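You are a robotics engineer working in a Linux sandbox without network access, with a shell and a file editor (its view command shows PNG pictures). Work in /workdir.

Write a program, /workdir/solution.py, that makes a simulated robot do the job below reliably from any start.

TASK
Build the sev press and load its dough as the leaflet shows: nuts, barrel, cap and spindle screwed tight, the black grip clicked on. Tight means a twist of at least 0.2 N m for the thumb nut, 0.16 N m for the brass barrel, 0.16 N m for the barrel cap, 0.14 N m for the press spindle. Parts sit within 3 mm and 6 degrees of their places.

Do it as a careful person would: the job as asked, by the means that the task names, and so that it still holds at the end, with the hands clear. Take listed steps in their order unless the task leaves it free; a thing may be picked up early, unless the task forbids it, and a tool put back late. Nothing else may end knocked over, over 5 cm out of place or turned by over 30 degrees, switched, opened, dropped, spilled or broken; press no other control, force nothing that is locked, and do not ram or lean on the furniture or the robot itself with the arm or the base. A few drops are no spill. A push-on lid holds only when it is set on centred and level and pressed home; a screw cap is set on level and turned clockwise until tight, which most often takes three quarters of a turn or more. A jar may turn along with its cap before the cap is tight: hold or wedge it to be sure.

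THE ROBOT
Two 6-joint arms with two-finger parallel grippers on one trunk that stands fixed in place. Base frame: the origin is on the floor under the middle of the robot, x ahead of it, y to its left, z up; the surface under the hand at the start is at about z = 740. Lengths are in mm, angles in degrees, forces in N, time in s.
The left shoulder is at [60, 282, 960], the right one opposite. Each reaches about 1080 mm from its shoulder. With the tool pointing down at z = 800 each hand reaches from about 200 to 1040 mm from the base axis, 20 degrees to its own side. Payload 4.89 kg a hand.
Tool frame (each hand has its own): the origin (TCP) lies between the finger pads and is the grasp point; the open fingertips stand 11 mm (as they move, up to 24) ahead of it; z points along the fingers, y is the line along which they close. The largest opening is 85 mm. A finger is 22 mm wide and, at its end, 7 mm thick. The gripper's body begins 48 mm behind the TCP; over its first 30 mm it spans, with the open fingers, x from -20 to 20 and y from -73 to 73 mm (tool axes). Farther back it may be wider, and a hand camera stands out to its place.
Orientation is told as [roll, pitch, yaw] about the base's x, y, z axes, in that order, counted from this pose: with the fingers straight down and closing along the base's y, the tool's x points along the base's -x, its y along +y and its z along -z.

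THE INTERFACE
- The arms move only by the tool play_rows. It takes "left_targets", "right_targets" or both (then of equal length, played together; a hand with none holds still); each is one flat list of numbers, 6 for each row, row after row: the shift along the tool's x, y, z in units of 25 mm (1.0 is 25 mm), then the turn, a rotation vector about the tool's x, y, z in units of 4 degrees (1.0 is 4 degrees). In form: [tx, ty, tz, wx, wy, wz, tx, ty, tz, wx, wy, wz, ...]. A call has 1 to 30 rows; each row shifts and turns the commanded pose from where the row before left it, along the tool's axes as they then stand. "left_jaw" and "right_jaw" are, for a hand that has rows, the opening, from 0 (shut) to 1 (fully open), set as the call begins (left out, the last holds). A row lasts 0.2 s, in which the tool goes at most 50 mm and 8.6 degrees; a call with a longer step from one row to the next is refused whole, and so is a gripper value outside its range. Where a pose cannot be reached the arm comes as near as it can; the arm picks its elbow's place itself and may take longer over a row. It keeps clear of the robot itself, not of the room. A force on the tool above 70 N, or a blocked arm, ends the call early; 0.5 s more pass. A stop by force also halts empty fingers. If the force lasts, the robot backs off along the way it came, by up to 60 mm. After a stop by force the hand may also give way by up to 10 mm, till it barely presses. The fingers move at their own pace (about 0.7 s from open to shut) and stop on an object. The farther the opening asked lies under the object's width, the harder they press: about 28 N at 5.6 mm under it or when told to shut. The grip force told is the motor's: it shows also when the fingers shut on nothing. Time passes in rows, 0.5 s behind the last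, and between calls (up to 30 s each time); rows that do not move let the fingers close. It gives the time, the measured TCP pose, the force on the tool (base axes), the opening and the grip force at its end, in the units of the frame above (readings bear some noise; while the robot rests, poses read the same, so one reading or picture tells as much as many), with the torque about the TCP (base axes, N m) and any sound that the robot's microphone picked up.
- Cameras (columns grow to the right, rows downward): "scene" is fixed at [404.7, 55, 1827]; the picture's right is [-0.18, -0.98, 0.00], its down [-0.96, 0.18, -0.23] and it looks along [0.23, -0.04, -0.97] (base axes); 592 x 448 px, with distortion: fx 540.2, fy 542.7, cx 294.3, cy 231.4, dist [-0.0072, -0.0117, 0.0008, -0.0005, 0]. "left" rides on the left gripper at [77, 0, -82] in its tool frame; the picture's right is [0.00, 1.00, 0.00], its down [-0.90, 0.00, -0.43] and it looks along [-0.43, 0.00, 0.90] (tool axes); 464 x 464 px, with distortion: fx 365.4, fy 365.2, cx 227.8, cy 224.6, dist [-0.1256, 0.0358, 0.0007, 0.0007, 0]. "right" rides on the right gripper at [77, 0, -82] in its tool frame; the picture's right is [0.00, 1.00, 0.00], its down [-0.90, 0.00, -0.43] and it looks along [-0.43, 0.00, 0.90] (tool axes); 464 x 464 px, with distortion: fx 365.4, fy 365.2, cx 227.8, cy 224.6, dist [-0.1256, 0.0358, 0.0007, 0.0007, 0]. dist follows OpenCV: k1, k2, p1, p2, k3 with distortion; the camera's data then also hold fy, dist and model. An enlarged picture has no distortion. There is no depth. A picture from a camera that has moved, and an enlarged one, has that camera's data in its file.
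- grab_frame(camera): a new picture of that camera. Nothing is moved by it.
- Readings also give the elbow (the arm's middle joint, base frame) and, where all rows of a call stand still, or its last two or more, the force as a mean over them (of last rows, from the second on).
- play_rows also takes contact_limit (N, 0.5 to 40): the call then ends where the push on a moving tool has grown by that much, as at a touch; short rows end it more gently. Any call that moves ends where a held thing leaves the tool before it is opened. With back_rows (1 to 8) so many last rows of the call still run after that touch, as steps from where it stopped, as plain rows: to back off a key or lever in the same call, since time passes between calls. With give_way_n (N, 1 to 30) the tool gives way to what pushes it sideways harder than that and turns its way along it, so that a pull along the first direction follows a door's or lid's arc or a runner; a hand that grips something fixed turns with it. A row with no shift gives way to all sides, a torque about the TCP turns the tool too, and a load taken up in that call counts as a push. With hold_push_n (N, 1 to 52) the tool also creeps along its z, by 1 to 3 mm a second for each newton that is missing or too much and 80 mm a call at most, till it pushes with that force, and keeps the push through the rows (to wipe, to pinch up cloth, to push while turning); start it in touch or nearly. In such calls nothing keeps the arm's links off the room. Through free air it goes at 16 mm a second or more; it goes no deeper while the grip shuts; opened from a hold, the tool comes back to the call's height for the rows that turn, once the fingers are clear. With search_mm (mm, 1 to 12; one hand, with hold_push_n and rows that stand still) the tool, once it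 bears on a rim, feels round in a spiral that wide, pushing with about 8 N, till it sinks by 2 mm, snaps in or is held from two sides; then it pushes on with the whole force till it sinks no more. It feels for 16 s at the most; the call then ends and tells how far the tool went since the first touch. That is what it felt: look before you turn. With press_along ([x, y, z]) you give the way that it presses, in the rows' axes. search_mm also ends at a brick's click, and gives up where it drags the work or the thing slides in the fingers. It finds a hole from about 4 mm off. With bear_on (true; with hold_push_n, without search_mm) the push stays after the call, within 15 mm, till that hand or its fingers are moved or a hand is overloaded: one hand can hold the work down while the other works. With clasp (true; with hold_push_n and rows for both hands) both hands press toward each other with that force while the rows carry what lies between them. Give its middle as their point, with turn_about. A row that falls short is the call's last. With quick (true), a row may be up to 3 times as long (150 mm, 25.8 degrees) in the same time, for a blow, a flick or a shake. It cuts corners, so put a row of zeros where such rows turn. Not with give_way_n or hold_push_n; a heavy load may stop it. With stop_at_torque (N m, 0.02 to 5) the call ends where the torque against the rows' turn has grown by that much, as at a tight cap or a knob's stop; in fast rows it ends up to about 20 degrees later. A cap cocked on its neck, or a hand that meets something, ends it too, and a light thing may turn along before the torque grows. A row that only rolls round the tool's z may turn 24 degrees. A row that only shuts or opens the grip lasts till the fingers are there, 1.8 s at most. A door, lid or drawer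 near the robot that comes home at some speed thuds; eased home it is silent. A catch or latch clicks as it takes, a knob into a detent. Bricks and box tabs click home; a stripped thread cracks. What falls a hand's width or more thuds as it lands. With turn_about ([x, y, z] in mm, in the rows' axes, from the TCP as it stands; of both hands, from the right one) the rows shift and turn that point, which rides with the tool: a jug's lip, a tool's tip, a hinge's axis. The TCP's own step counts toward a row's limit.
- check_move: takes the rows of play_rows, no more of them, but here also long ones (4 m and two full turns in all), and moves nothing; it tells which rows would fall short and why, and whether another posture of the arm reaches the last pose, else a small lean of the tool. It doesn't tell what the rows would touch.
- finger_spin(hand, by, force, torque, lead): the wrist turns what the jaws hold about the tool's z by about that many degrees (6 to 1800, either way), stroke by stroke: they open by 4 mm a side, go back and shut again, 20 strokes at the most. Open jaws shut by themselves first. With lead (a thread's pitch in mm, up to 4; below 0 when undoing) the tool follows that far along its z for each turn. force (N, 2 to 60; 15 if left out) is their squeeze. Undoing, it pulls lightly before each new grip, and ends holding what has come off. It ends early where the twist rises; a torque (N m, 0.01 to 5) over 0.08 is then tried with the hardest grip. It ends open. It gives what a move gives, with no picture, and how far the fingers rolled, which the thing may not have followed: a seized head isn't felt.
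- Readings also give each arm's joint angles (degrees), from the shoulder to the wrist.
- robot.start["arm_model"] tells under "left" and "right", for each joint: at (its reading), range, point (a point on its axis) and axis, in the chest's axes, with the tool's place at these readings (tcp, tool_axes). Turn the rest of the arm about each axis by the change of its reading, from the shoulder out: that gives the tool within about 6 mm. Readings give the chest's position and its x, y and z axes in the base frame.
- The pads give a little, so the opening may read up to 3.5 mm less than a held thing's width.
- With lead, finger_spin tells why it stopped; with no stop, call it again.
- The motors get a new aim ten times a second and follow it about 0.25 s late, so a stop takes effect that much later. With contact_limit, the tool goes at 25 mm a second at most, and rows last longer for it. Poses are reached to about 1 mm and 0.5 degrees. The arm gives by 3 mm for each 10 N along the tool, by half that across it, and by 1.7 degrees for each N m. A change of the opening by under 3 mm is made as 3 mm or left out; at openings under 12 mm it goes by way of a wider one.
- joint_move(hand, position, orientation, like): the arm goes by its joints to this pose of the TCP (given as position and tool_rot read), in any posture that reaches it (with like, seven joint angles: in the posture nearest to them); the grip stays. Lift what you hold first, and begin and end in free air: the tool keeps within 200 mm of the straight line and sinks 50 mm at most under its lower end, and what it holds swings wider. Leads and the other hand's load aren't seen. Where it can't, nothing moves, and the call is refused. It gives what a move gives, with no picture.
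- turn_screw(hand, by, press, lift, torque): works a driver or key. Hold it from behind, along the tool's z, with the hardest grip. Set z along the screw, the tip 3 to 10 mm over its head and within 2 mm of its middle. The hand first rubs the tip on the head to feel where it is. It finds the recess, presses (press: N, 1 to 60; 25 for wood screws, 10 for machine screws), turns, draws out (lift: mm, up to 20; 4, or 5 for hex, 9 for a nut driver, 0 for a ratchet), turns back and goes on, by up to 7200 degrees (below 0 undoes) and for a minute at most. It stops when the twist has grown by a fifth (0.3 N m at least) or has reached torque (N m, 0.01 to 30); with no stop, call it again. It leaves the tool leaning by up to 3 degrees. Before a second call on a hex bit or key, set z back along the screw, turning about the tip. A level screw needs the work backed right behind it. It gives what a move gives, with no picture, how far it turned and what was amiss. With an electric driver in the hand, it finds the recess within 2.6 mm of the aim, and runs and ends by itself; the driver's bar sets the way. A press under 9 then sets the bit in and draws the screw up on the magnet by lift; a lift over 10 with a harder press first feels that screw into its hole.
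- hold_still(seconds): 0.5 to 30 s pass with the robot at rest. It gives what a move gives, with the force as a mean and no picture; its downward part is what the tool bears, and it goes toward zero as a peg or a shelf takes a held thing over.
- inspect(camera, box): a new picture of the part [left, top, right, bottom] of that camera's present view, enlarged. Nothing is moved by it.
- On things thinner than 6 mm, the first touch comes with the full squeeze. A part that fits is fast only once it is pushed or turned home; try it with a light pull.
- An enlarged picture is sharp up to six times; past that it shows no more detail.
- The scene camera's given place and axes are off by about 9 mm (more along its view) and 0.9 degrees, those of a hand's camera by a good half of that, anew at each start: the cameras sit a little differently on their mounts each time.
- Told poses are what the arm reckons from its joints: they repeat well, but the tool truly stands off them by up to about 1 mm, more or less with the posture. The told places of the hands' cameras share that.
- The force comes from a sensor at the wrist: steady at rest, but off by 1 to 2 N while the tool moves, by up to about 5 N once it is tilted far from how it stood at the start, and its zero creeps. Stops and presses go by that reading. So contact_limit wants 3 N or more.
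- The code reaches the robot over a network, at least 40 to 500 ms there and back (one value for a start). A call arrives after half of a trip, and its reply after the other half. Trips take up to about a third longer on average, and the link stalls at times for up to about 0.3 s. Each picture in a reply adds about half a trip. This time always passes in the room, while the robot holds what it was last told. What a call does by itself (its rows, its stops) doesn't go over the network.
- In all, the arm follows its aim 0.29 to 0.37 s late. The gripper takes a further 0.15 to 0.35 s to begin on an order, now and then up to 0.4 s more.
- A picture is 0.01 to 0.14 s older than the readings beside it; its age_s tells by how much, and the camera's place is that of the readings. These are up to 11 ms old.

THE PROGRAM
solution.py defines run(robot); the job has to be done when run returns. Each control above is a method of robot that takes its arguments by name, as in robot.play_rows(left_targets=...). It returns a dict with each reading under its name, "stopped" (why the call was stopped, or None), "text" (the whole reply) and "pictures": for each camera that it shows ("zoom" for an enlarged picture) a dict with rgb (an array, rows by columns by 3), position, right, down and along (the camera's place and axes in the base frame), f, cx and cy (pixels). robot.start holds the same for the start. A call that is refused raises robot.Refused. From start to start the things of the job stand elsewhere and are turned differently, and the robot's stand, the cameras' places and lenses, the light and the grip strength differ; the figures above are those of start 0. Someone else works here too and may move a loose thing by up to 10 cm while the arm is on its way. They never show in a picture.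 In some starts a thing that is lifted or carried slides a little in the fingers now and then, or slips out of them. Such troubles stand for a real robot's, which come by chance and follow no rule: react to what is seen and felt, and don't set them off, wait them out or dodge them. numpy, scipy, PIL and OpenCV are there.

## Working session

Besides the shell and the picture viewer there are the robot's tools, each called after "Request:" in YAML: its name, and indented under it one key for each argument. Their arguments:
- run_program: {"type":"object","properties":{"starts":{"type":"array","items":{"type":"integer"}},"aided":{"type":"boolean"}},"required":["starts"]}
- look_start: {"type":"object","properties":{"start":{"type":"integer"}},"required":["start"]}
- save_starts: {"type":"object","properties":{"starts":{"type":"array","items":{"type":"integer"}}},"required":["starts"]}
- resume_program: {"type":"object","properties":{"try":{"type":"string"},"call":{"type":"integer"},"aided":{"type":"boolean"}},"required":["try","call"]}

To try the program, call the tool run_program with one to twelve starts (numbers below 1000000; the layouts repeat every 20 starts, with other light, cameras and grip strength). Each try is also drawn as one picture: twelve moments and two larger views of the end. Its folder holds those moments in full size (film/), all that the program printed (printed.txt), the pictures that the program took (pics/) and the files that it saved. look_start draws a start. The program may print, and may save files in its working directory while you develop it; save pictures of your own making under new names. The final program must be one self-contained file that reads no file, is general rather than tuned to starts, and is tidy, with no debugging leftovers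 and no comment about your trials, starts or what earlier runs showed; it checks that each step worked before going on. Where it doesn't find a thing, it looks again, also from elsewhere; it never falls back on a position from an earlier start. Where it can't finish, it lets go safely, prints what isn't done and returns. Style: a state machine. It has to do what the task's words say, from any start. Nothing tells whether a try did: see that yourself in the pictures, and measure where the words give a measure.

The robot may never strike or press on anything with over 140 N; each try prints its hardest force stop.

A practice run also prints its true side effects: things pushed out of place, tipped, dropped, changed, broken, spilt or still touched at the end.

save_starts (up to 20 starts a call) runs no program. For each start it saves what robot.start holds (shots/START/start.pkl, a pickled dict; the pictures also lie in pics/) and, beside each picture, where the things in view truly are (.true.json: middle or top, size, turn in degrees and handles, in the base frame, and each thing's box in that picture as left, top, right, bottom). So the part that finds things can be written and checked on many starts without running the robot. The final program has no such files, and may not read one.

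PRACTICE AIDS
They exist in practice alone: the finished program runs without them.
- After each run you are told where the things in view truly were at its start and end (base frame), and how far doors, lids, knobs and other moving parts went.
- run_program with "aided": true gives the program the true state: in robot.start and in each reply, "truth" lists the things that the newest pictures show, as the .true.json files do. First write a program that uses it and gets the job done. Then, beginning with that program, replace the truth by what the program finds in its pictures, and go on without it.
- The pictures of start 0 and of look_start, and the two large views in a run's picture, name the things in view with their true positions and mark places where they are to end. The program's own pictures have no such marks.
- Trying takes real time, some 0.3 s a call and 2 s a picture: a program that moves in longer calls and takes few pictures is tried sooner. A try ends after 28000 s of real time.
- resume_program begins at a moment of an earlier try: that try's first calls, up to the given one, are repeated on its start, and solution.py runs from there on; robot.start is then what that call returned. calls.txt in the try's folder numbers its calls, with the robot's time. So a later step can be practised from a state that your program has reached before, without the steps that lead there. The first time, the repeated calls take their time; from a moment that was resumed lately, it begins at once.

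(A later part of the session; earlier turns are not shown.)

View /workdir/v/a.png

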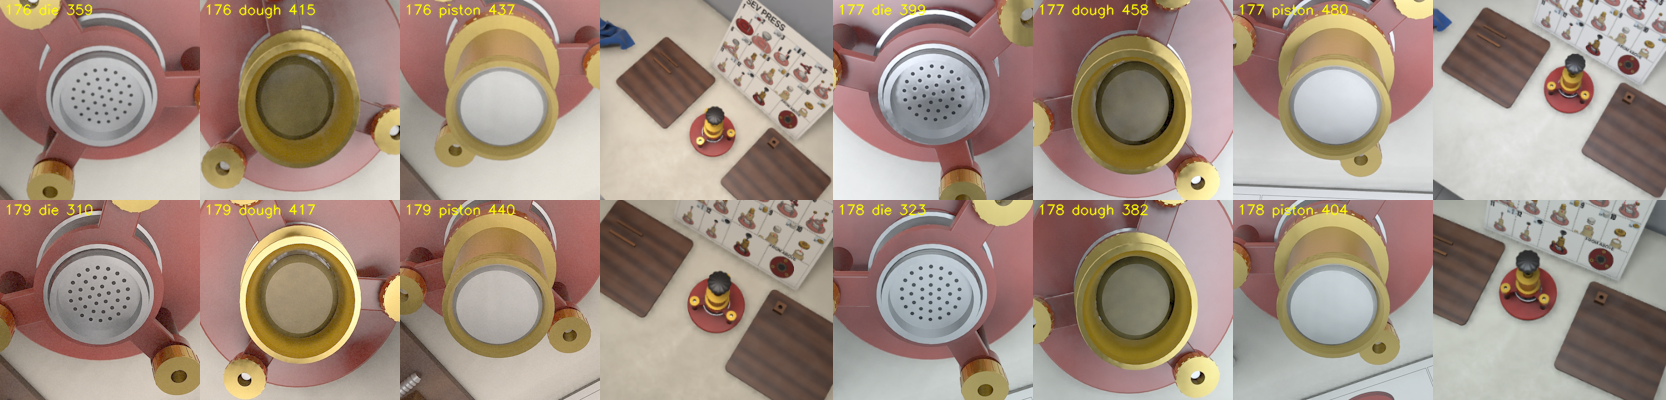

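Request:
run_program:
  starts: [174,173,182,183,185,187,190,196]
  aided: true

```text
start 174: the program ran to its end; ended at 842 s after 507 calls; force stops 0; side effects: none; picture: runs/033_start174/film.png
truly, at the start (base frame, mm): press base middle [619.0, 5.0, 774.0], turned -94.0 degrees; catch dish middle [715.0, 160.0, 761.0], turned -90.0 degrees; leg sleeve middle [629.0, 158.0, 770.0], turned -52.0 degrees; leg sleeve middle [598.0, 334.0, 770.0], turned -86.0 degrees; leg sleeve middle [584.0, 283.0, 770.0], turned -148.0 degrees; three-armed cradle middle [727.0, 337.0, 761.0], turned 82.0 degrees; steel die middle [488.0, -173.0, 753.0], turned -17.0 degrees; dough roll middle [643.0, -313.0, 768.0], turned -111.0 degrees; white piston middle [550.0, -428.0, 758.0], turned 84.0 degrees; thumb nut middle [525.0, 140.0, 756.0], turned -90.0 degrees; thumb nut middle [525.0, 200.0, 756.0], turned -90.0 degrees; thumb nut middle [501.0, 334.0, 756.0], turned 135.0 degrees; brass barrel middle [778.0, -320.0, 779.0], turned 11.0 degrees; barrel cap middle [540.0, -285.0, 759.0], turned -90.0 degrees; press spindle middle [738.0, -156.0, 754.0], turned 34.0 degrees; black hand grip middle [406.0, -321.0, 753.0], turned 16.0 degrees
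truly, at the end (base frame, mm): press base middle [618.0, 4.0, 774.0], turned -93.0 degrees; catch dish middle [618.0, 4.0, 764.0], turned -80.0 degrees; leg sleeve middle [678.0, 1.0, 773.0], turned -69.0 degrees; leg sleeve middle [590.0, 58.0, 773.0], turned -100.0 degrees; leg sleeve middle [585.0, -45.0, 773.0], turned 172.0 degrees; three-armed cradle middle [611.0, 18.0, 801.0], turned 27.0 degrees; thumb nut middle [591.0, 58.0, 809.0], turned -109.0 degrees; thumb nut middle [585.0, -46.0, 809.0], turned -122.0 degrees; thumb nut middle [678.0, 1.0, 809.0], turned 92.0 degrees; brass barrel middle [618.0, 4.0, 835.0], turned 40.0 degrees; barrel cap middle [618.0, 4.0, 871.0], turned -62.0 degrees; black hand grip middle [618.0, 4.0, 937.0], turned 42.0 degrees; blue napkin middle [592.0, 568.0, 765.0], its own corners [[550.0, 576.0, 741.0], [588.0, 678.0, 741.0], [542.0, 587.0, 789.0], [657.0, 444.0, 743.0]], 21% lying open; yellow t-shirt middle [583.0, -641.0, 772.0], its own corners (two of the hem, then the upper outer ends) [[504.0, -645.0, 741.0], [576.0, -637.0, 741.0], [632.0, -739.0, 741.0], [528.0, -564.0, 741.0]], the middle of its top edge [667.0, -664.0, 745.0], 21% lying open; barrel board middle [630.0, -285.0, 754.0], turned -90.0 degrees; leg board middle [630.0, 245.0, 748.0], turned -90.0 degrees
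faults []
The press is built and loaded.
time 842.0 calls 507

start 173: the program ran to its end; ended at 1395 s after 613 calls; force stops 0; side effects: none; picture: runs/033_start173/film.png
truly, at the start (base frame, mm): press base middle [675.0, 2.0, 774.0], turned -94.0 degrees; catch dish middle [765.0, 210.0, 761.0], turned -90.0 degrees; leg sleeve middle [664.0, 192.0, 770.0], turned 177.0 degrees; leg sleeve middle [587.0, 366.0, 770.0], turned -172.0 degrees; leg sleeve middle [639.0, 383.0, 770.0], turned 113.0 degrees; three-armed cradle middle [753.0, 364.0, 763.0], turned -136.0 degrees; steel die middle [585.0, -145.0, 755.0], turned -90.0 degrees; dough roll middle [744.0, -348.0, 768.0], turned 124.0 degrees; white piston middle [675.0, -145.0, 760.0], turned -90.0 degrees; thumb nut middle [600.0, 209.0, 756.0], turned -4.0 degrees; thumb nut middle [575.0, 250.0, 756.0], turned -90.0 degrees; thumb nut middle [575.0, 310.0, 756.0], turned -90.0 degrees; brass barrel middle [801.0, -240.0, 782.0], turned 73.0 degrees; barrel cap middle [601.0, -221.0, 759.0], turned -69.0 degrees; press spindle middle [749.0, -133.0, 759.0], turned 5.0 degrees; black hand grip middle [536.0, -344.0, 759.0], turned 145.0 degrees
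truly, at the end (base frame, mm): press base middle [675.0, 3.0, 774.0], turned -94.0 degrees; catch dish middle [676.0, 2.0, 764.0], turned -91.0 degrees; leg sleeve middle [734.0, -2.0, 773.0], turned 152.0 degrees; leg sleeve middle [642.0, -47.0, 773.0], turned 139.0 degrees; leg sleeve middle [649.0, 56.0, 773.0], turned 120.0 degrees; three-armed cradle middle [667.0, -11.0, 801.0], turned 146.0 degrees; thumb nut middle [642.0, -47.0, 809.0], turned 54.0 degrees; thumb nut middle [649.0, 56.0, 809.0], turned -106.0 degrees; thumb nut middle [735.0, -1.0, 809.0], turned -124.0 degrees; brass barrel middle [675.0, 2.0, 835.0], turned 103.0 degrees; barrel cap middle [675.0, 2.0, 871.0], turned -42.0 degrees; press spindle middle [675.0, 2.0, 900.0], turned 161.0 degrees; black hand grip middle [675.0, 2.0, 937.0], turned 177.0 degrees; yellow t-shirt middle [633.0, -590.0, 772.0], its own corners (two of the hem, then the upper outer ends) [[554.0, -595.0, 741.0], [626.0, -587.0, 741.0], [682.0, -689.0, 741.0], [579.0, -513.0, 741.0]], the middle of its top edge [717.0, -613.0, 745.0], 21% lying open; blue napkin middle [641.0, 618.0, 765.0], its own corners [[600.0, 626.0, 741.0], [638.0, 728.0, 741.0], [592.0, 637.0, 789.0], [707.0, 494.0, 743.0]], 21% lying open; leg board middle [680.0, 295.0, 748.0], turned -90.0 degrees
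faults []
thumb nut: it is not where it was seen
press spindle: it slipped out of the fingers
press spindle: it is not where it was seen
The press is built and loaded.
time 1394.9 calls 613

start 182: the program ran to its end; ended at 1187 s after 656 calls; force stops 0; side effects: none; picture: runs/033_start182/film.png
truly, at the start (base frame, mm): press base middle [638.0, 153.0, 774.0], turned -87.0 degrees; catch dish middle [692.0, 313.0, 761.0], turned 34.0 degrees; leg sleeve middle [587.0, 284.0, 770.0], turned -89.0 degrees; leg sleeve middle [558.0, 456.0, 770.0], turned 138.0 degrees; leg sleeve middle [614.0, 436.0, 770.0], turned 21.0 degrees; three-armed cradle middle [722.0, 470.0, 760.0], turned -114.0 degrees; steel die middle [490.0, -24.0, 753.0], turned -50.0 degrees; dough roll middle [609.0, -247.0, 768.0], turned 87.0 degrees; white piston middle [606.0, -44.0, 760.0], turned 139.0 degrees; thumb nut middle [527.0, 282.0, 756.0], turned -89.0 degrees; thumb nut middle [526.0, 342.0, 756.0], turned -89.0 degrees; thumb nut middle [514.0, 434.0, 756.0], turned -53.0 degrees; brass barrel middle [685.0, -227.0, 782.0], turned -153.0 degrees; barrel cap middle [540.0, -135.0, 759.0], turned -90.0 degrees; press spindle middle [720.0, -45.0, 783.0], turned -90.0 degrees; black hand grip middle [380.0, -166.0, 753.0], turned 109.0 degrees
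truly, at the end (base frame, mm): press base middle [637.0, 152.0, 774.0], turned -88.0 degrees; catch dish middle [636.0, 153.0, 764.0], turned 39.0 degrees; leg sleeve middle [606.0, 203.0, 773.0], turned -58.0 degrees; leg sleeve middle [608.0, 99.0, 773.0], turned 121.0 degrees; leg sleeve middle [696.0, 154.0, 773.0], turned -36.0 degrees; three-armed cradle middle [652.0, 153.0, 801.0], turned -89.0 degrees; thumb nut middle [696.0, 154.0, 809.0], turned -98.0 degrees; thumb nut middle [608.0, 99.0, 809.0], turned -119.0 degrees; thumb nut middle [605.0, 203.0, 809.0], turned -13.0 degrees; brass barrel middle [637.0, 152.0, 835.0], turned -118.0 degrees; barrel cap middle [637.0, 152.0, 871.0], turned -67.0 degrees; black hand grip middle [637.0, 152.0, 937.0], turned 122.0 degrees; yellow t-shirt middle [583.0, -491.0, 772.0], its own corners (two of the hem, then the upper outer ends) [[504.0, -495.0, 741.0], [576.0, -487.0, 741.0], [632.0, -589.0, 741.0], [528.0, -414.0, 741.0]], the middle of its top edge [667.0, -514.0, 745.0], 21% lying open; leg board middle [630.0, 390.0, 748.0], turned -89.0 degrees; blue napkin middle [592.0, 718.0, 765.0], its own corners [[550.0, 726.0, 741.0], [588.0, 828.0, 741.0], [542.0, 737.0, 789.0], [657.0, 594.0, 743.0]], 21% lying open
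faults [('nut', ['drop']), ('spindle', ['drop'])]
leg sleeve: it did not come up with the hand
thumb nut: it is not where it was seen
thumb nut: injected drop
press spindle: injected drop
The press is built and loaded.
time 1186.8 calls 656

start 183: the program ran to its end; ended at 1414 s after 649 calls; force stops 0; side effects: none; picture: runs/033_start183/film.png
truly, at the start (base frame, mm): press base middle [688.0, 155.0, 774.0], turned -4.0 degrees; catch dish middle [736.0, 317.0, 761.0], turned 144.0 degrees; leg sleeve middle [635.0, 290.0, 770.0], turned -90.0 degrees; leg sleeve middle [661.0, 507.0, 770.0], turned -95.0 degrees; leg sleeve middle [614.0, 392.0, 770.0], turned 154.0 degrees; three-armed cradle middle [772.0, 473.0, 762.0], turned 114.0 degrees; steel die middle [540.0, -27.0, 754.0], turned 51.0 degrees; dough roll middle [761.0, -155.0, 768.0], turned -171.0 degrees; white piston middle [624.0, -25.0, 760.0], turned -10.0 degrees; thumb nut middle [575.0, 290.0, 756.0], turned -90.0 degrees; thumb nut middle [575.0, 350.0, 756.0], turned -90.0 degrees; thumb nut middle [575.0, 410.0, 756.0], turned -90.0 degrees; brass barrel middle [783.0, -228.0, 782.0], turned 78.0 degrees; barrel cap middle [577.0, -120.0, 759.0], turned 65.0 degrees; press spindle middle [703.0, -289.0, 750.0], turned -89.0 degrees; black hand grip middle [449.0, -247.0, 753.0], turned -105.0 degrees
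truly, at the end (base frame, mm): press base middle [688.0, 155.0, 774.0], turned -3.0 degrees; catch dish middle [688.0, 155.0, 764.0], turned 103.0 degrees; leg sleeve middle [739.0, 123.0, 773.0], turned -86.0 degrees; leg sleeve middle [692.0, 215.0, 773.0], turned -100.0 degrees; leg sleeve middle [635.0, 128.0, 773.0], turned 132.0 degrees; three-armed cradle middle [675.0, 149.0, 801.0], turned 117.0 degrees; thumb nut middle [691.0, 215.0, 809.0], turned -110.0 degrees; thumb nut middle [739.0, 123.0, 809.0], turned -113.0 degrees; thumb nut middle [635.0, 128.0, 809.0], turned -120.0 degrees; brass barrel middle [688.0, 155.0, 835.0], turned 112.0 degrees; barrel cap middle [688.0, 155.0, 871.0], turned 87.0 degrees; black hand grip middle [688.0, 156.0, 937.0], turned -85.0 degrees; yellow t-shirt middle [633.0, -491.0, 772.0], its own corners (two of the hem, then the upper outer ends) [[554.0, -495.0, 741.0], [626.0, -487.0, 741.0], [682.0, -589.0, 741.0], [578.0, -414.0, 741.0]], the middle of its top edge [717.0, -514.0, 745.0], 21% lying open; leg board middle [680.0, 395.0, 748.0], turned -90.0 degrees; blue napkin middle [642.0, 718.0, 765.0], its own corners [[600.0, 726.0, 741.0], [638.0, 828.0, 741.0], [592.0, 737.0, 789.0], [707.0, 594.0, 743.0]], 21% lying open
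faults [('nut', ['drop']), ('die', ['drop']), ('spindle', ['drop']), ('grip', ['drop'])]
thumb nut: injected drop
steel die: injected drop
press spindle: injected drop
black hand grip: injected drop
The press is built and loaded.
time 1413.6 calls 649

start 185: the program ran to its end; ended at 1537 s after 854 calls; force stops 0; side effects: none; picture: runs/033_start185/film.png
truly, at the start (base frame, mm): press base middle [706.0, 94.0, 774.0], turned -100.0 degrees; catch dish middle [765.0, 260.0, 761.0], turned -90.0 degrees; leg sleeve middle [635.0, 240.0, 770.0], turned -90.0 degrees; leg sleeve middle [589.0, 391.0, 770.0], turned -34.0 degrees; leg sleeve middle [700.0, 307.0, 770.0], turned -173.0 degrees; three-armed cradle middle [758.0, 433.0, 763.0], turned -139.0 degrees; steel die middle [585.0, -95.0, 755.0], turned -90.0 degrees; dough roll middle [782.0, -286.0, 768.0], turned 146.0 degrees; white piston middle [675.0, -95.0, 760.0], turned -90.0 degrees; thumb nut middle [575.0, 240.0, 756.0], turned -90.0 degrees; thumb nut middle [577.0, 313.0, 756.0], turned 77.0 degrees; thumb nut middle [552.0, 444.0, 756.0], turned -16.0 degrees; brass barrel middle [670.0, -279.0, 782.0], turned -111.0 degrees; barrel cap middle [554.0, -185.0, 759.0], turned 34.0 degrees; press spindle middle [744.0, -96.0, 759.0], turned -129.0 degrees; black hand grip middle [407.0, -265.0, 753.0], turned 176.0 degrees
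truly, at the end (base frame, mm): press base middle [706.0, 94.0, 774.0], turned -100.0 degrees; catch dish middle [706.0, 94.0, 764.0], turned -91.0 degrees; leg sleeve middle [667.0, 48.0, 773.0], turned -120.0 degrees; leg sleeve middle [765.0, 84.0, 773.0], turned -83.0 degrees; leg sleeve middle [686.0, 150.0, 773.0], turned -164.0 degrees; three-armed cradle middle [696.0, 82.0, 801.0], turned 140.0 degrees; thumb nut middle [685.0, 150.0, 809.0], turned -105.0 degrees; thumb nut middle [765.0, 84.0, 809.0], turned 68.0 degrees; thumb nut middle [668.0, 48.0, 809.0], turned -66.0 degrees; brass barrel middle [706.0, 94.0, 835.0], turned -72.0 degrees; barrel cap middle [706.0, 94.0, 871.0], turned 57.0 degrees; black hand grip middle [706.0, 94.0, 937.0], turned -161.0 degrees; yellow t-shirt middle [633.0, -541.0, 772.0], its own corners (two of the hem, then the upper outer ends) [[554.0, -545.0, 741.0], [626.0, -537.0, 741.0], [682.0, -639.0, 741.0], [578.0, -464.0, 741.0]], the middle of its top edge [717.0, -564.0, 745.0], 21% lying open; blue napkin middle [642.0, 668.0, 765.0], its own corners [[600.0, 676.0, 741.0], [638.0, 778.0, 741.0], [592.0, 687.0, 789.0], [707.0, 544.0, 743.0]], 21% lying open; leg board middle [680.0, 345.0, 748.0], turned -90.0 degrees
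faults [('dish', ['drop']), ('cradle', ['drop']), ('nut', ['drop']), ('nut', ['drop']), ('roll', ['drop']), ('spindle', ['drop'])]
catch dish: injected drop
cradle: injected drop
thumb nut: injected drop
thumb nut: injected drop
dough roll: injected drop
press spindle: injected drop
The press is built and loaded.
time 1537.0 calls 854

start 187: the program ran to its end; ended at 1553 s after 916 calls; force stops 0; side effects: none; picture: runs/033_start187/film.png
truly, at the start (base frame, mm): press base middle [633.0, 91.0, 774.0], turned -98.0 degrees; catch dish middle [674.0, 295.0, 761.0], turned -153.0 degrees; leg sleeve middle [499.0, 402.0, 770.0], turned 102.0 degrees; leg sleeve middle [582.0, 307.0, 770.0], turned 48.0 degrees; leg sleeve middle [587.0, 345.0, 770.0], turned -90.0 degrees; three-armed cradle middle [682.0, 445.0, 761.0], turned 21.0 degrees; steel die middle [535.0, -95.0, 755.0], turned -90.0 degrees; dough roll middle [644.0, -167.0, 768.0], turned -106.0 degrees; white piston middle [625.0, -95.0, 760.0], turned -90.0 degrees; thumb nut middle [528.0, 235.0, 756.0], turned -90.0 degrees; thumb nut middle [528.0, 295.0, 756.0], turned -90.0 degrees; thumb nut middle [527.0, 355.0, 756.0], turned -90.0 degrees; brass barrel middle [745.0, -190.0, 782.0], turned 23.0 degrees; barrel cap middle [563.0, -175.0, 759.0], turned 98.0 degrees; press spindle middle [722.0, -58.0, 760.0], turned 167.0 degrees; black hand grip middle [376.0, -217.0, 753.0], turned 53.0 degrees
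truly, at the end (base frame, mm): press base middle [633.0, 90.0, 774.0], turned -99.0 degrees; catch dish middle [632.0, 90.0, 764.0], turned -170.0 degrees; leg sleeve middle [611.0, 146.0, 773.0], turned 72.0 degrees; leg sleeve middle [595.0, 44.0, 773.0], turned -139.0 degrees; three-armed cradle middle [628.0, 104.0, 801.0], turned 21.0 degrees; steel die middle [633.0, 90.0, 808.0], turned -86.0 degrees; dough roll middle [644.0, -167.0, 768.0], turned -106.0 degrees; white piston middle [625.0, -95.0, 760.0], turned -90.0 degrees; thumb nut middle [611.0, 146.0, 809.0], turned -115.0 degrees; thumb nut middle [692.0, 81.0, 809.0], turned -118.0 degrees; thumb nut middle [595.0, 43.0, 809.0], turned 174.0 degrees; brass barrel middle [412.0, 100.0, 769.0], turned -128.0 degrees; barrel cap middle [563.0, -175.0, 759.0], turned 98.0 degrees; press spindle middle [725.0, 0.0, 750.0], turned -73.0 degrees; black hand grip middle [376.0, -217.0, 753.0], turned 53.0 degrees; yellow t-shirt middle [583.0, -541.0, 772.0], its own corners (two of the hem, then the upper outer ends) [[504.0, -545.0, 741.0], [576.0, -537.0, 741.0], [632.0, -639.0, 741.0], [528.0, -464.0, 741.0]], the middle of its top edge [667.0, -564.0, 745.0], 21% lying open
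faults [('dish', ['drop']), ('cradle', ['drop']), ('die', ['drop']), ('barrel', ['drop']), ('roll', ['drop']), ('piston', ['drop']), ('cap', ['drop']), ('spindle', ['drop'])]
catch dish: injected drop
cradle: injected drop
thumb nut: a move was stopped (stopped in row 9 (left hand): the held thing left the tool; the commanded pose is now the measured one)
steel die: injected drop
brass barrel: injected drop
Not done: brass barrel, dough roll, white piston, barrel cap, press spindle, black hand grip
time 1553.4 calls 916

start 190: the program ran to its end; ended at 2451 s after 978 calls; force stops 0; side effects: none; picture: runs/033_start190/film.png
truly, at the start (base frame, mm): press base middle [750.0, 98.0, 774.0], turned -87.0 degrees; catch dish middle [815.0, 260.0, 761.0], turned -90.0 degrees; leg sleeve middle [676.0, 255.0, 770.0], turned 160.0 degrees; leg sleeve middle [750.0, 267.0, 770.0], turned 38.0 degrees; leg sleeve middle [678.0, 301.0, 770.0], turned 94.0 degrees; three-armed cradle middle [824.0, 412.0, 761.0], turned -128.0 degrees; steel die middle [604.0, -97.0, 755.0], turned -38.0 degrees; dough roll middle [909.0, -182.0, 759.0], turned -88.0 degrees; white piston middle [803.0, -37.0, 756.0], turned 17.0 degrees; thumb nut middle [625.0, 240.0, 756.0], turned -90.0 degrees; thumb nut middle [625.0, 300.0, 756.0], turned -90.0 degrees; thumb nut middle [625.0, 342.0, 756.0], turned -21.0 degrees; brass barrel middle [676.0, -263.0, 782.0], turned 87.0 degrees; barrel cap middle [640.0, -185.0, 759.0], turned -90.0 degrees; press spindle middle [767.0, -96.0, 760.0], turned 36.0 degrees; black hand grip middle [561.0, -223.0, 753.0], turned 88.0 degrees
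truly, at the end (base frame, mm): press base middle [751.0, 97.0, 774.0], turned -86.0 degrees; catch dish middle [751.0, 96.0, 764.0], turned -77.0 degrees; leg sleeve middle [811.0, 100.0, 773.0], turned 137.0 degrees; leg sleeve middle [724.0, 44.0, 773.0], turned 13.0 degrees; leg sleeve middle [717.0, 146.0, 773.0], turned 116.0 degrees; three-armed cradle middle [744.0, 82.0, 801.0], turned 154.0 degrees; white piston middle [751.0, 96.0, 854.0], turned 17.0 degrees; thumb nut middle [724.0, 43.0, 809.0], turned -100.0 degrees; thumb nut middle [811.0, 101.0, 809.0], turned -117.0 degrees; thumb nut middle [717.0, 147.0, 809.0], turned -45.0 degrees; brass barrel middle [751.0, 96.0, 835.0], turned 109.0 degrees; barrel cap middle [748.0, 4.0, 752.0], turned 154.0 degrees; press spindle middle [777.0, -106.0, 760.0], turned -38.0 degrees; black hand grip middle [561.0, -223.0, 753.0], turned 88.0 degrees; yellow t-shirt middle [683.0, -541.0, 772.0], its own corners (two of the hem, then the upper outer ends) [[604.0, -545.0, 741.0], [676.0, -537.0, 741.0], [732.0, -639.0, 741.0], [628.0, -464.0, 741.0]], the middle of its top edge [767.0, -564.0, 745.0], 21% lying open; blue napkin middle [692.0, 668.0, 765.0], its own corners [[650.0, 676.0, 741.0], [688.0, 778.0, 741.0], [642.0, 687.0, 789.0], [757.0, 544.0, 743.0]], 21% lying open
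faults [('die', ['drop']), ('cap', ['drop']), ('grip', ['drop'])]
steel die: injected drop
steel die: it is not where it was seen
barrel cap: injected drop
barrel cap: there is no way to take it
barrel cap: there is no way to take it
barrel cap: it is not where it was seen
barrel cap: there is no way to take it
barrel cap: it is not in sight
barrel cap: there is no way to take it
barrel cap: there is no way to take it
barrel cap: it is not in sight
barrel cap: it is not where it was seen
barrel cap: there is no way to take it
barrel cap: there is no way to take it
Not done: barrel cap, press spindle, black hand grip
time 2450.9 calls 978

start 196: the program ran to its end; ended at 1824 s after 962 calls; force stops 0; side effects: none; picture: runs/033_start196/film.png
truly, at the start (base frame, mm): press base middle [703.0, 129.0, 774.0], turned 90.0 degrees; catch dish middle [654.0, 494.0, 761.0], turned -97.0 degrees; leg sleeve middle [695.0, 559.0, 748.0], turned 3.0 degrees; leg sleeve middle [823.0, 497.0, 770.0], turned 52.0 degrees; leg sleeve middle [674.0, 365.0, 770.0], turned 75.0 degrees; three-armed cradle middle [780.0, 399.0, 764.0], turned 1.0 degrees; steel die middle [635.0, -45.0, 755.0], turned -90.0 degrees; dough roll middle [717.0, -255.0, 768.0], turned -173.0 degrees; white piston middle [725.0, -45.0, 760.0], turned -90.0 degrees; thumb nut middle [625.0, 290.0, 756.0], turned -90.0 degrees; thumb nut middle [625.0, 350.0, 756.0], turned -90.0 degrees; thumb nut middle [587.0, 424.0, 752.0], turned 9.0 degrees; brass barrel middle [752.0, -135.0, 782.0], turned -61.0 degrees; barrel cap middle [663.0, -155.0, 759.0], turned -10.0 degrees; press spindle middle [845.0, 2.0, 754.0], turned 81.0 degrees; black hand grip middle [551.0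, -256.0, 753.0], turned -38.0 degrees
truly, at the end (base frame, mm): press base middle [702.0, 128.0, 774.0], turned 89.0 degrees; catch dish middle [702.0, 127.0, 764.0], turned -116.0 degrees; leg sleeve middle [732.0, 179.0, 773.0], turned 67.0 degrees; leg sleeve middle [642.0, 129.0, 773.0], turned 4.0 degrees; leg sleeve middle [731.0, 76.0, 773.0], turned 51.0 degrees; three-armed cradle middle [709.0, 141.0, 801.0], turned -31.0 degrees; thumb nut middle [732.0, 76.0, 809.0], turned -114.0 degrees; thumb nut middle [642.0, 129.0, 809.0], turned -134.0 degrees; thumb nut middle [733.0, 180.0, 809.0], turned -32.0 degrees; brass barrel middle [702.0, 128.0, 835.0], turned -39.0 degrees; barrel cap middle [702.0, 128.0, 871.0], turned 178.0 degrees; black hand grip middle [702.0, 128.0, 937.0], turned -15.0 degrees; yellow t-shirt middle [683.0, -491.0, 772.0], its own corners (two of the hem, then the upper outer ends) [[604.0, -495.0, 741.0], [676.0, -487.0, 741.0], [732.0, -589.0, 741.0], [628.0, -414.0, 741.0]], the middle of its top edge [767.0, -514.0, 745.0], 21% lying open; leg board middle [730.0, 395.0, 748.0], turned -90.0 degrees
faults [('dish', ['drop']), ('nut', ['drop']), ('cap', ['flip'])]
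catch dish: injected drop
thumb nut: injected drop
steel die: a move was stopped (stopped in row 5 (right hand): the held thing left the tool; the commanded pose is now the measured one)
steel die: there is no way to take it
steel die: there is no way to take it
white piston: a move was stopped (stopped in row 10 (right hand): the held thing left the tool; the commanded pose is now the measured one)
barrel cap: it is not where it was seen
barrel cap: something lies on the spot for it
press spindle: a move was stopped (stopped in row 5 (right hand): the held thing left the tool; the commanded pose is now the measured one)
The press is built and loaded.
time 1824.2 calls 962
```

```bash
cd /workdir; cp -r src src_033; ls runs | tail -9; cat lg.sh; grep -n "^#\|SETBACK\|FAULT\|grasp" runs/033_start187/log.txt | awk -F: '$1>0' | sed -n '/barrel/,$p' | cut -c1-170 | head -150
```

```text
032_start181
033_start173
033_start174
033_start182
033_start183
033_start185
033_start187
033_start190
033_start196
#!/bin/bash
# lg.sh DIR FROM TO : log lines between two call numbers
awk -v a=$2 -v b=$3 '/^   [0-9]+ t/{n=$1} /^#/{match($0,/call[0-9]+/);n=substr($0,RSTART+4,RLENGTH-4)} n+0>=a && n+0<=b && !/^    [a-z]/' /workdir/runs/$1/log.txt | sed 's/stopped in row//; s/; the commanded.*//; s/the force on the tool changed by as much.*/touch/; s/(right hand)//; s/(left hand)//; s/, /,/g' | cut -c1-${4:-210}
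648:# locate brass barrel call501 t865.7
652:# pick brass barrel call505 t871.0
653:  > grasp tool0 lean0 Band(width=49.4, height=48, depth=10) pad[ 0.   0.  10.9] open63
662:# fit_part brass barrel call512 t881.6
663:  FAULT drop at 10/13
667:  SETBACK injected drop
668:# recover brass barrel call515 t887.2
673:# survey brass barrel call519 t891.5
704:# search_press brass barrel call544 t910.9
709:# locate brass barrel call549 t949.3
714:# look_back brass barrel call554 t963.8
715:# check steel die call554 t963.8
719:# next_step steel die call557 t970.6
720:# locate brass barrel call557 t970.6
724:# pick brass barrel call561 t976.6
725:  > grasp None
726:  > grasp None
727:  > grasp tool5 lean100 Band(width=49.4, height=34, depth=10) pad[ 0.   0.  10.9] open63
735:# set_down brass barrel call567 t992.3
742:# locate brass barrel call572 t1003.5
747:# pick brass barrel call577 t1013.4
748:  > grasp None
749:  > grasp None
750:  > grasp tool9 lean90 Band(width=49.4, height=48, depth=10) pad[ 0.   0.  10.9] open63
757:# set_down brass barrel call582 t1023.9
764:# locate brass barrel call587 t1030.9
768:# pick brass barrel call591 t1034.0
769:  > grasp None
770:  > grasp None
771:  > grasp tool9 lean90 Band(width=49.4, height=48, depth=10) pad[ 0.   0.  10.9] open63
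779:# set_down brass barrel call597 t1046.8
786:# survey brass barrel call602 t1053.5
817:# locate brass barrel call627 t1073.2
822:# pick brass barrel call632 t1101.9
823:  > grasp None
824:  > grasp None
825:  > grasp tool9 lean90 Band(width=49.4, height=48, depth=10) pad[ 0.   0.  10.9] open63
833:# set_down brass barrel call638 t1113.1
840:# survey brass barrel call643 t1119.7
871:# locate brass barrel call668 t1141.9
876:# pick brass barrel call673 t1170.5
877:  > grasp None
878:  > grasp None
879:  > grasp tool9 lean90 Band(width=49.4, height=48, depth=10) pad[ 0.   0.  10.9] open63
886:# set_down brass barrel call678 t1181.2
893:# survey brass barrel call683 t1188.1
924:# locate brass barrel call708 t1207.0
929:# pick brass barrel call713 t1233.9
930:  > grasp None
931:  > grasp None
932:  > grasp tool9 lean90 Band(width=49.4, height=48, depth=10) pad[ 0.   0.  10.9] open63
939:# set_down brass barrel call718 t1245.7
946:# survey brass barrel call723 t1252.7
977:# locate brass barrel call748 t1273.6
982:# pick brass barrel call753 t1298.8
983:  > grasp None
984:  > grasp None
985:  > grasp tool9 lean90 Band(width=49.4, height=48, depth=10) pad[ 0.   0.  10.9] open63
995:# set_down brass barrel call761 t1311.9
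1002:# survey brass barrel call766 t1318.7
1033:# locate brass barrel call791 t1340.5
1038:# pick brass barrel call796 t1368.0
1039:  > grasp None
1040:  > grasp None
1041:  > grasp tool9 lean90 Band(width=49.4, height=48, depth=10) pad[ 0.   0.  10.9] open63
1048:# set_down brass barrel call801 t1378.5
1055:# survey brass barrel call806 t1385.4
1086:# locate brass barrel call831 t1403.9
1091:# pick brass barrel call836 t1433.2
1092:  > grasp None
1093:  > grasp None
1094:  > grasp tool9 lean90 Band(width=49.4, height=48, depth=10) pad[ 0.   0.  10.9] open63
1104:# set_down brass barrel call844 t1447.9
1111:# survey brass barrel call849 t1455.1
1142:# locate brass barrel call874 t1474.8
1147:# pick brass barrel call879 t1495.3
1148:  > grasp None
1149:  > grasp None
1150:  > grasp tool9 lean90 Band(width=49.4, height=48, depth=10) pad[ 0.   0.  10.9] open63
1157:# set_down brass barrel call884 t1506.3
1164:# survey brass barrel call889 t1512.8
1195:# give_up brass barrel call914 t1536.3
```

```bash
cd /workdir; ./lg.sh 033_start187 544 602 260; sed -n '786,822p' runs/033_start187/log.txt | grep -v "^   [0-9]" | cut -c1-200
```

```text
# search_press brass barrel call544 t910.9
   545 t943.6 r n9 jaw=85 p[451.5,-479.6,1068.2] r[0.5,0.2,0.0] F[-0.6,-0.1,-0.6] T[-0.03,-0.08,0.02] w85.2 g0.1   
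   546 t946.5 l n10 jaw=85 p[646.7,166.7,897.6] r[-0.1,0.0,-71.1] F[-0.1,-0.3,0.6] T[0.03,-0.02,0.0] w85.2 g0.0   
   548 t949.3 l n6 jaw=85 p[647.4,168.5,898.6] r[0.0,0.0,48.6] F[0.8,-0.4,0.3] T[0.06,0.09,0.0] w84.8 g0.0   
  > examine.recognise v[547,549] brass barrel sc0.17 su-53 p[635.9,146.2,765.3] tilt20.5 yaw45.0
# locate brass barrel call549 t949.3
   550 t958.7 l n9 jaw=85 p[449.7,479.2,1069.6] r[0.0,-0.2,-0.2] F[0.9,-0.5,0.9] T[0.06,0.07,0.0] w85.2 g0.0   
   551 t961.8 r n12 jaw=85 p[712.0,-33.9,878.1] r[0.0,0.2,50.4] F[-1.0,-0.1,0.2] T[0.02,-0.17,0.03] w85.2 g0.0   
   553 t963.8 r n6 jaw=85 p[713.7,-35.2,878.1] r[-0.1,0.1,170.7] F[-0.6,-0.2,0.1] T[0.04,-0.08,0.03] w85.2 g0.1   
  > examine.recognise v[552,554] brass barrel sc0.68 su165 p[683.3,-36.9,780.0] tilt104.4 yaw157.2 TRUE [714.0,-34.0,772.0] tilt104 z[727.0,817.0]
# look_back brass barrel call554 t963.8
# check steel die call554 t963.8
   555 t970.6 r n4 jaw=85 p[633.2,91.0,883.8] r[0.1,-0.2,-178.5] F[-0.4,-0.2,-0.2] T[0.05,-0.07,0.02] w85.2 g0.1   
  > see_press.best_fit v[557] press sc0.63 su241 p[633.2,90.4,740.0] tilt0.3 yaw21.3 TRUE [633.0,90.0,774.0] tilt0 z[740.0,808.0]
  > see_seated.best_fit v[556] steel die sc0.61 su76 p[633.6,90.0,801.8] tilt0.8 yaw21.3 TRUE [633.0,90.0,808.0] tilt0 z[802.0,814.0]
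# next_step steel die call557 t970.6
# locate brass barrel call557 t970.6
   558 t974.6 r n11 jaw=85 p[715.3,-33.6,877.4] r[0.0,-0.2,-9.5] F[-1.2,0.2,-0.3] T[-0.02,-0.17,0.03] w85.2 g0.0   
   560 t976.6 r n6 jaw=85 p[714.9,-33.4,876.9] r[-0.2,0.0,-129.6] F[-0.5,0.0,0.1] T[-0.01,-0.07,0.04] w85.2 g0.0   
  > examine.recognise v[559,561] brass barrel sc0.66 su147 p[683.2,-36.9,780.2] tilt104.6 yaw157.6 TRUE [714.0,-34.0,772.0] tilt104 z[727.0,817.0]
# pick brass barrel call561 t976.6
  > grasp None
  > grasp None
  > grasp tool5 lean100 Band(width=49.4,height=34,depth=10) pad[ 0.   0.  10.9] open63
   562 t985.0 r n10 jaw=63.4 p[719.8,-32.6,817.1] r[-0.2,4.6,6.2] F[-0.5,-0.3,0.0] T[0.04,-0.06,0.05] w63.2 g0.1   
  > pick.fit v[559,561,563] brass barrel sc0.64 su219 p[683.1,-37.0,780.2] tilt104.5 yaw-173.8 TRUE [714.0,-34.0,772.0] tilt104 z[727.0,817.0]
  > pick.fit v[563] brass barrel sc0.57 su74 p[683.1,-37.0,780.1] tilt104.6 yaw-173.8 TRUE [714.0,-34.0,772.0] tilt104 z[727.0,817.0]
   564 t988.0 r n11 contact=4 p[717.3,-32.6,782.6] r[0.3,4.5,6.3] F[-0.7,-0.4,-0.2] T[0.05,-0.11,0.06] w63.2 g0.2   
   565 t988.9 r n1  p[716.1,-33.6,782.7] r[-0.2,4.6,6.2] F[-0.3,-0.6,-0.3] T[0.07,-0.06,0.04] w63.2 g0.1   
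   566 t990.8 r n1 jaw=0 p[716.0,-33.5,782.6] r[-0.2,4.6,6.2] F[-0.7,0.0,0.2] T[0.04,-0.15,0.05] w48.5 g36.8   
   567 t992.3 r n4  p[716.7,-33.8,809.9] r[-0.2,4.6,6.2] F[-0.7,-0.2,-2.7] T[0.01,-0.08,0.05] w48.5 g36.6   
# set_down brass barrel call567 t992.3
   568 t998.0 r n24  p[420.9,99.5,807.7] r[-0.1,-10.1,179.9] F[-0.5,-0.4,-2.2] T[0.05,-0.07,0.06] w48.5 g36.2   
  > see_load.fit v[569] brass barrel sc0.59 su74 p[453.0,99.9,796.7] tilt90.2 yaw28.5 TRUE [420.0,100.0,796.0] tilt90 z[758.0,834.0]
  > see_load.best_fit v[569] brass barrel sc0.66 su92 p[453.1,100.2,796.4] tilt89.8 yaw176.4 TRUE [420.0,100.0,796.0] tilt90 z[758.0,834.0]
   570 t1001.0 r n9 contact=4 p[421.8,99.8,782.4] r[0.0,-9.6,-179.7] F[-0.8,-1.0,-0.7] T[0.11,-0.09,0.02] w48.5 g37.1   
   571 t1002.2 r n1 jaw=61.5 p[421.7,99.7,781.9] r[0.0,-9.6,-179.7] F[-0.7,-0.7,-0.4] T[0.08,-0.11,0.04] w62.0 g0.1   
   572 t1003.5 r n3  p[427.5,99.7,816.9] r[0.0,-9.6,-179.7] F[-0.3,-0.4,-1.1] T[0.05,-0.04,0.01] w62.0 g0.1   
# locate brass barrel call572 t1003.5
   573 t1008.8 r n22 jaw=85 p[451.2,-480.1,1069.6] r[0.2,0.2,0.0] F[-0.6,-0.1,-0.3] T[0.0,-0.09,0.03] w84.8 g0.1   
   574 t1011.5 l n10 jaw=85 p[422.1,100.1,877.1] r[0.1,0.1,-85.5] F[1.2,0.3,0.2] T[-0.06,0.15,0.02] w84.8 g0.0   
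   576 t1013.4 l n6 jaw=85 p[421.9,100.5,876.1] r[-0.2,-0.1,34.9] F[0.5,-0.1,0.3] T[-0.02,0.08,0.02] w85.2 g0.0   
  > examine.recognise v[575,577] brass barrel sc0.78 su184 p[448.7,100.7,773.2] tilt98.8 yaw-27.2 TRUE [416.0,101.0,769.0] tilt99 z[727.0,811.0]
# pick brass barrel call577 t1013.4
  > grasp None
  > grasp None
  > grasp tool9 lean90 Band(width=49.4,height=48,depth=10) pad[ 0.   0.  10.9] open63
   578 t1017.3 l n3 jaw=63.4 p[394.4,101.0,811.5] r[-0.3,-8.7,-0.7] F[0.8,-0.6,0.0] T[0.05,0.07,0.02] w64.0 g0.0   
  > pick.fit v[575,577,579] brass barrel sc0.77 su290 p[448.7,100.7,773.2] tilt98.8 yaw-0.4 TRUE [416.0,101.0,769.0] tilt99 z[727.0,811.0]
  > pick.fit v[579] brass barrel sc0.71 su110 p[448.8,100.8,773.3] tilt98.8 yaw-0.4 TRUE [416.0,101.0,769.0] tilt99 z[727.0,811.0]
   580 t1020.4 l n11 contact=4 p[399.3,100.8,777.0] r[0.2,-8.7,-0.1] F[1.1,-0.5,0.9] T[0.08,0.17,0.05] w64.0 g0.1   
   581 t1022.4 l n1 jaw=0 p[399.3,100.8,777.0] r[0.2,-8.7,-0.2] F[1.2,-0.2,0.7] T[0.02,0.12,0.03] w48.5 g36.6   
   582 t1023.9 l n4  p[399.1,101.3,804.4] r[0.2,-8.6,-0.2] F[0.9,0.4,-1.9] T[-0.09,0.14,0.01] w48.5 g36.2   
# set_down brass barrel call582 t1023.9
   583 t1025.0 l n2  p[404.5,100.1,808.9] r[-0.3,-0.2,-0.1] F[-0.2,0.1,-1.3] T[-0.02,-0.03,0.01] w48.5 g36.5   
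  > see_load.fit v[584] brass barrel sc0.68 su81 p[453.2,100.3,797.4] tilt89.8 yaw-129.1 TRUE [421.0,100.0,798.0] tilt90 z[760.0,835.0]
  > see_load.best_fit v[584] brass barrel sc0.69 su87 p[453.4,100.3,796.9] tilt89.6 yaw-141.5 TRUE [421.0,100.0,798.0] tilt90 z[760.0,835.0]
   585 t1028.2 l n9 contact=4 p[405.0,100.0,782.6] r[0.2,-0.2,-0.1] F[1.8,0.7,0.5] T[-0.07,0.0,0.03] w48.5 g36.4   
   586 t1029.5 l n1 jaw=61.5 p[405.0,100.1,781.7] r[0.2,-0.2,-0.1] F[0.9,0.0,1.1] T[0.0,0.12,0.02] w62.0 g0.1   
   587 t1030.9 l n3  p[404.8,100.3,816.5] r[0.2,-0.2,-0.1] F[0.9,0.1,-0.5] T[-0.03,0.11,0.03] w62.0 g0.1   
# locate brass barrel call587 t1030.9
   588 t1032.0 l n2 jaw=85 p[420.9,100.1,876.2] r[0.2,0.2,4.6] F[0.6,-0.5,-0.5] T[0.06,0.05,0.0] w84.8 g0.0   
   590 t1034.0 l n6 jaw=85 p[421.4,100.6,876.2] r[0.0,0.2,124.8] F[0.2,-0.6,0.3] T[0.07,0.0,0.03] w84.8 g0.0   
  > examine.recognise v[589,591] brass barrel sc0.72 su196 p[445.0,100.1,773.1] tilt98.9 yaw-27.0 TRUE [413.0,100.0,769.0] tilt99 z[727.0,811.0]
# pick brass barrel call591 t1034.0
  > grasp None
  > grasp None
  > grasp tool9 lean90 Band(width=49.4,height=48,depth=10) pad[ 0.   0.  10.9] open63
   592 t1039.3 l n10 jaw=63.4 p[390.0,101.2,811.2] r[0.1,-8.9,-0.9] F[1.6,-0.3,0.7] T[0.02,0.2,0.02] w64.0 g0.1   
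  > pick.fit v[589,591,593] brass barrel sc0.75 su307 p[444.9,100.2,773.1] tilt98.9 yaw-0.9 TRUE [413.0,100.0,769.0] tilt99 z[727.0,811.0]
  > pick.fit v[593] brass barrel sc0.72 su112 p[445.0,100.2,773.2] tilt98.8 yaw-0.9 TRUE [413.0,100.0,769.0] tilt99 z[727.0,811.0]
   594 t1042.4 l n11 contact=4 p[396.4,101.1,777.1] r[0.1,-8.9,-0.9] F[1.2,-0.7,1.3] T[0.07,0.18,0.04] w64.0 g0.2   
   595 t1043.3 l n1  p[395.6,101.1,775.9] r[0.1,-8.9,-0.9] F[1.2,-0.5,0.6] T[0.08,0.16,0.02] w64.0 g0.0   
   596 t1045.4 l n1 jaw=0 p[395.5,101.1,776.0] r[-0.1,-8.9,-0.9] F[0.5,-0.7,1.2] T[0.1,0.07,0.03] w48.5 g36.9   
   597 t1046.8 l n4  p[395.8,100.8,803.8] r[-0.1,-8.8,-0.9] F[1.2,-0.3,-2.2] T[0.05,0.15,0.01] w48.5 g36.4   
# set_down brass barrel call597 t1046.8
   598 t1048.0 l n2  p[404.1,100.0,807.8] r[-0.1,0.1,0.0] F[0.3,-0.3,-1.7] T[0.03,0.07,0.01] w48.5 g36.3   
  > see_load.fit v[599] brass barrel sc0.66 su74 p[452.8,100.2,797.1] tilt89.3 yaw-171.5 TRUE [421.0,100.0,798.0] tilt89 z[759.0,836.0]
  > see_load.best_fit v[599] brass barrel sc0.69 su82 p[453.0,100.3,796.4] tilt89.1 yaw-170.9 TRUE [421.0,100.0,798.0] tilt89 z[759.0,836.0]
   600 t1050.9 l n9 contact=4 p[404.8,99.6,781.9] r[-0.1,-0.1,0.0] F[0.4,-0.1,0.7] T[0.01,0.0,0.04] w48.5 g36.7   
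   601 t1052.2 l n1 jaw=61.5 p[404.8,99.7,780.9] r[-0.1,-0.1,0.0] F[0.1,-0.3,1.1] T[0.02,-0.02,0.05] w62.0 g0.1   
   602 t1053.5 l n3  p[405.0,99.9,816.2] r[-0.1,-0.1,0.0] F[0.4,0.4,0.3] T[-0.06,0.03,0.01] w62.0 g0.1   
# survey brass barrel call602 t1053.5
# survey brass barrel call602 t1053.5
  found 
    brass barrel sc0.67 su240 p[446.0, 100.1, 772.8] tilt99.0 yaw26.6 
    barrel cap sc0.69 su266 p[563.8, -174.8, 750.5] tilt0.8 yaw0.0 
    black hand grip sc0.67 su217 p[376.8, -216.5, 739.5] tilt0.9 yaw23.1 
    dough roll sc0.56 su148 p[644.7, -166.6, 787.3] tilt179.6 yaw180.0 
    white piston sc0.80 su224 p[625.8, -94.7, 771.6] tilt178.3 yaw-179.9 
    press spindle sc0.58 su204 p[704.5, -24.9, 743.2] tilt78.8 yaw49.9 
    board sc0.67 su219 p[632.4, 340.2, 739.6] tilt0.1 yaw0.1 
    board sc0.78 su293 p[630.7, -185.2, 739.8] tilt0.0 yaw-0.2 
    cradle rails sc1.00 su0 p[632.4, 340.2, 739.6] tilt0.1 yaw0.1 
    spindle holder sc1.00 su0 p[630.7, -185.2, 739.8] tilt0.0 yaw-0.2 
    leaflet sc1.00 su0 p[781.6, 85.5, 739.7] tilt30.0 yaw2.0 
    wall sc1.00 su0 p[974.6, 77.5, 739.7] tilt0.0 yaw0.0
# locate brass barrel call627 t1073.2
  > examine.recognise v[630, 632] brass barrel sc0.74 su185 p[445.5, 100.1, 773.2] tilt98.9 yaw-27.0 TRUE [413.0, 100.0, 769.0] tilt99 z[727.0, 811.0]
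# pick brass barrel call632 t1101.9
```

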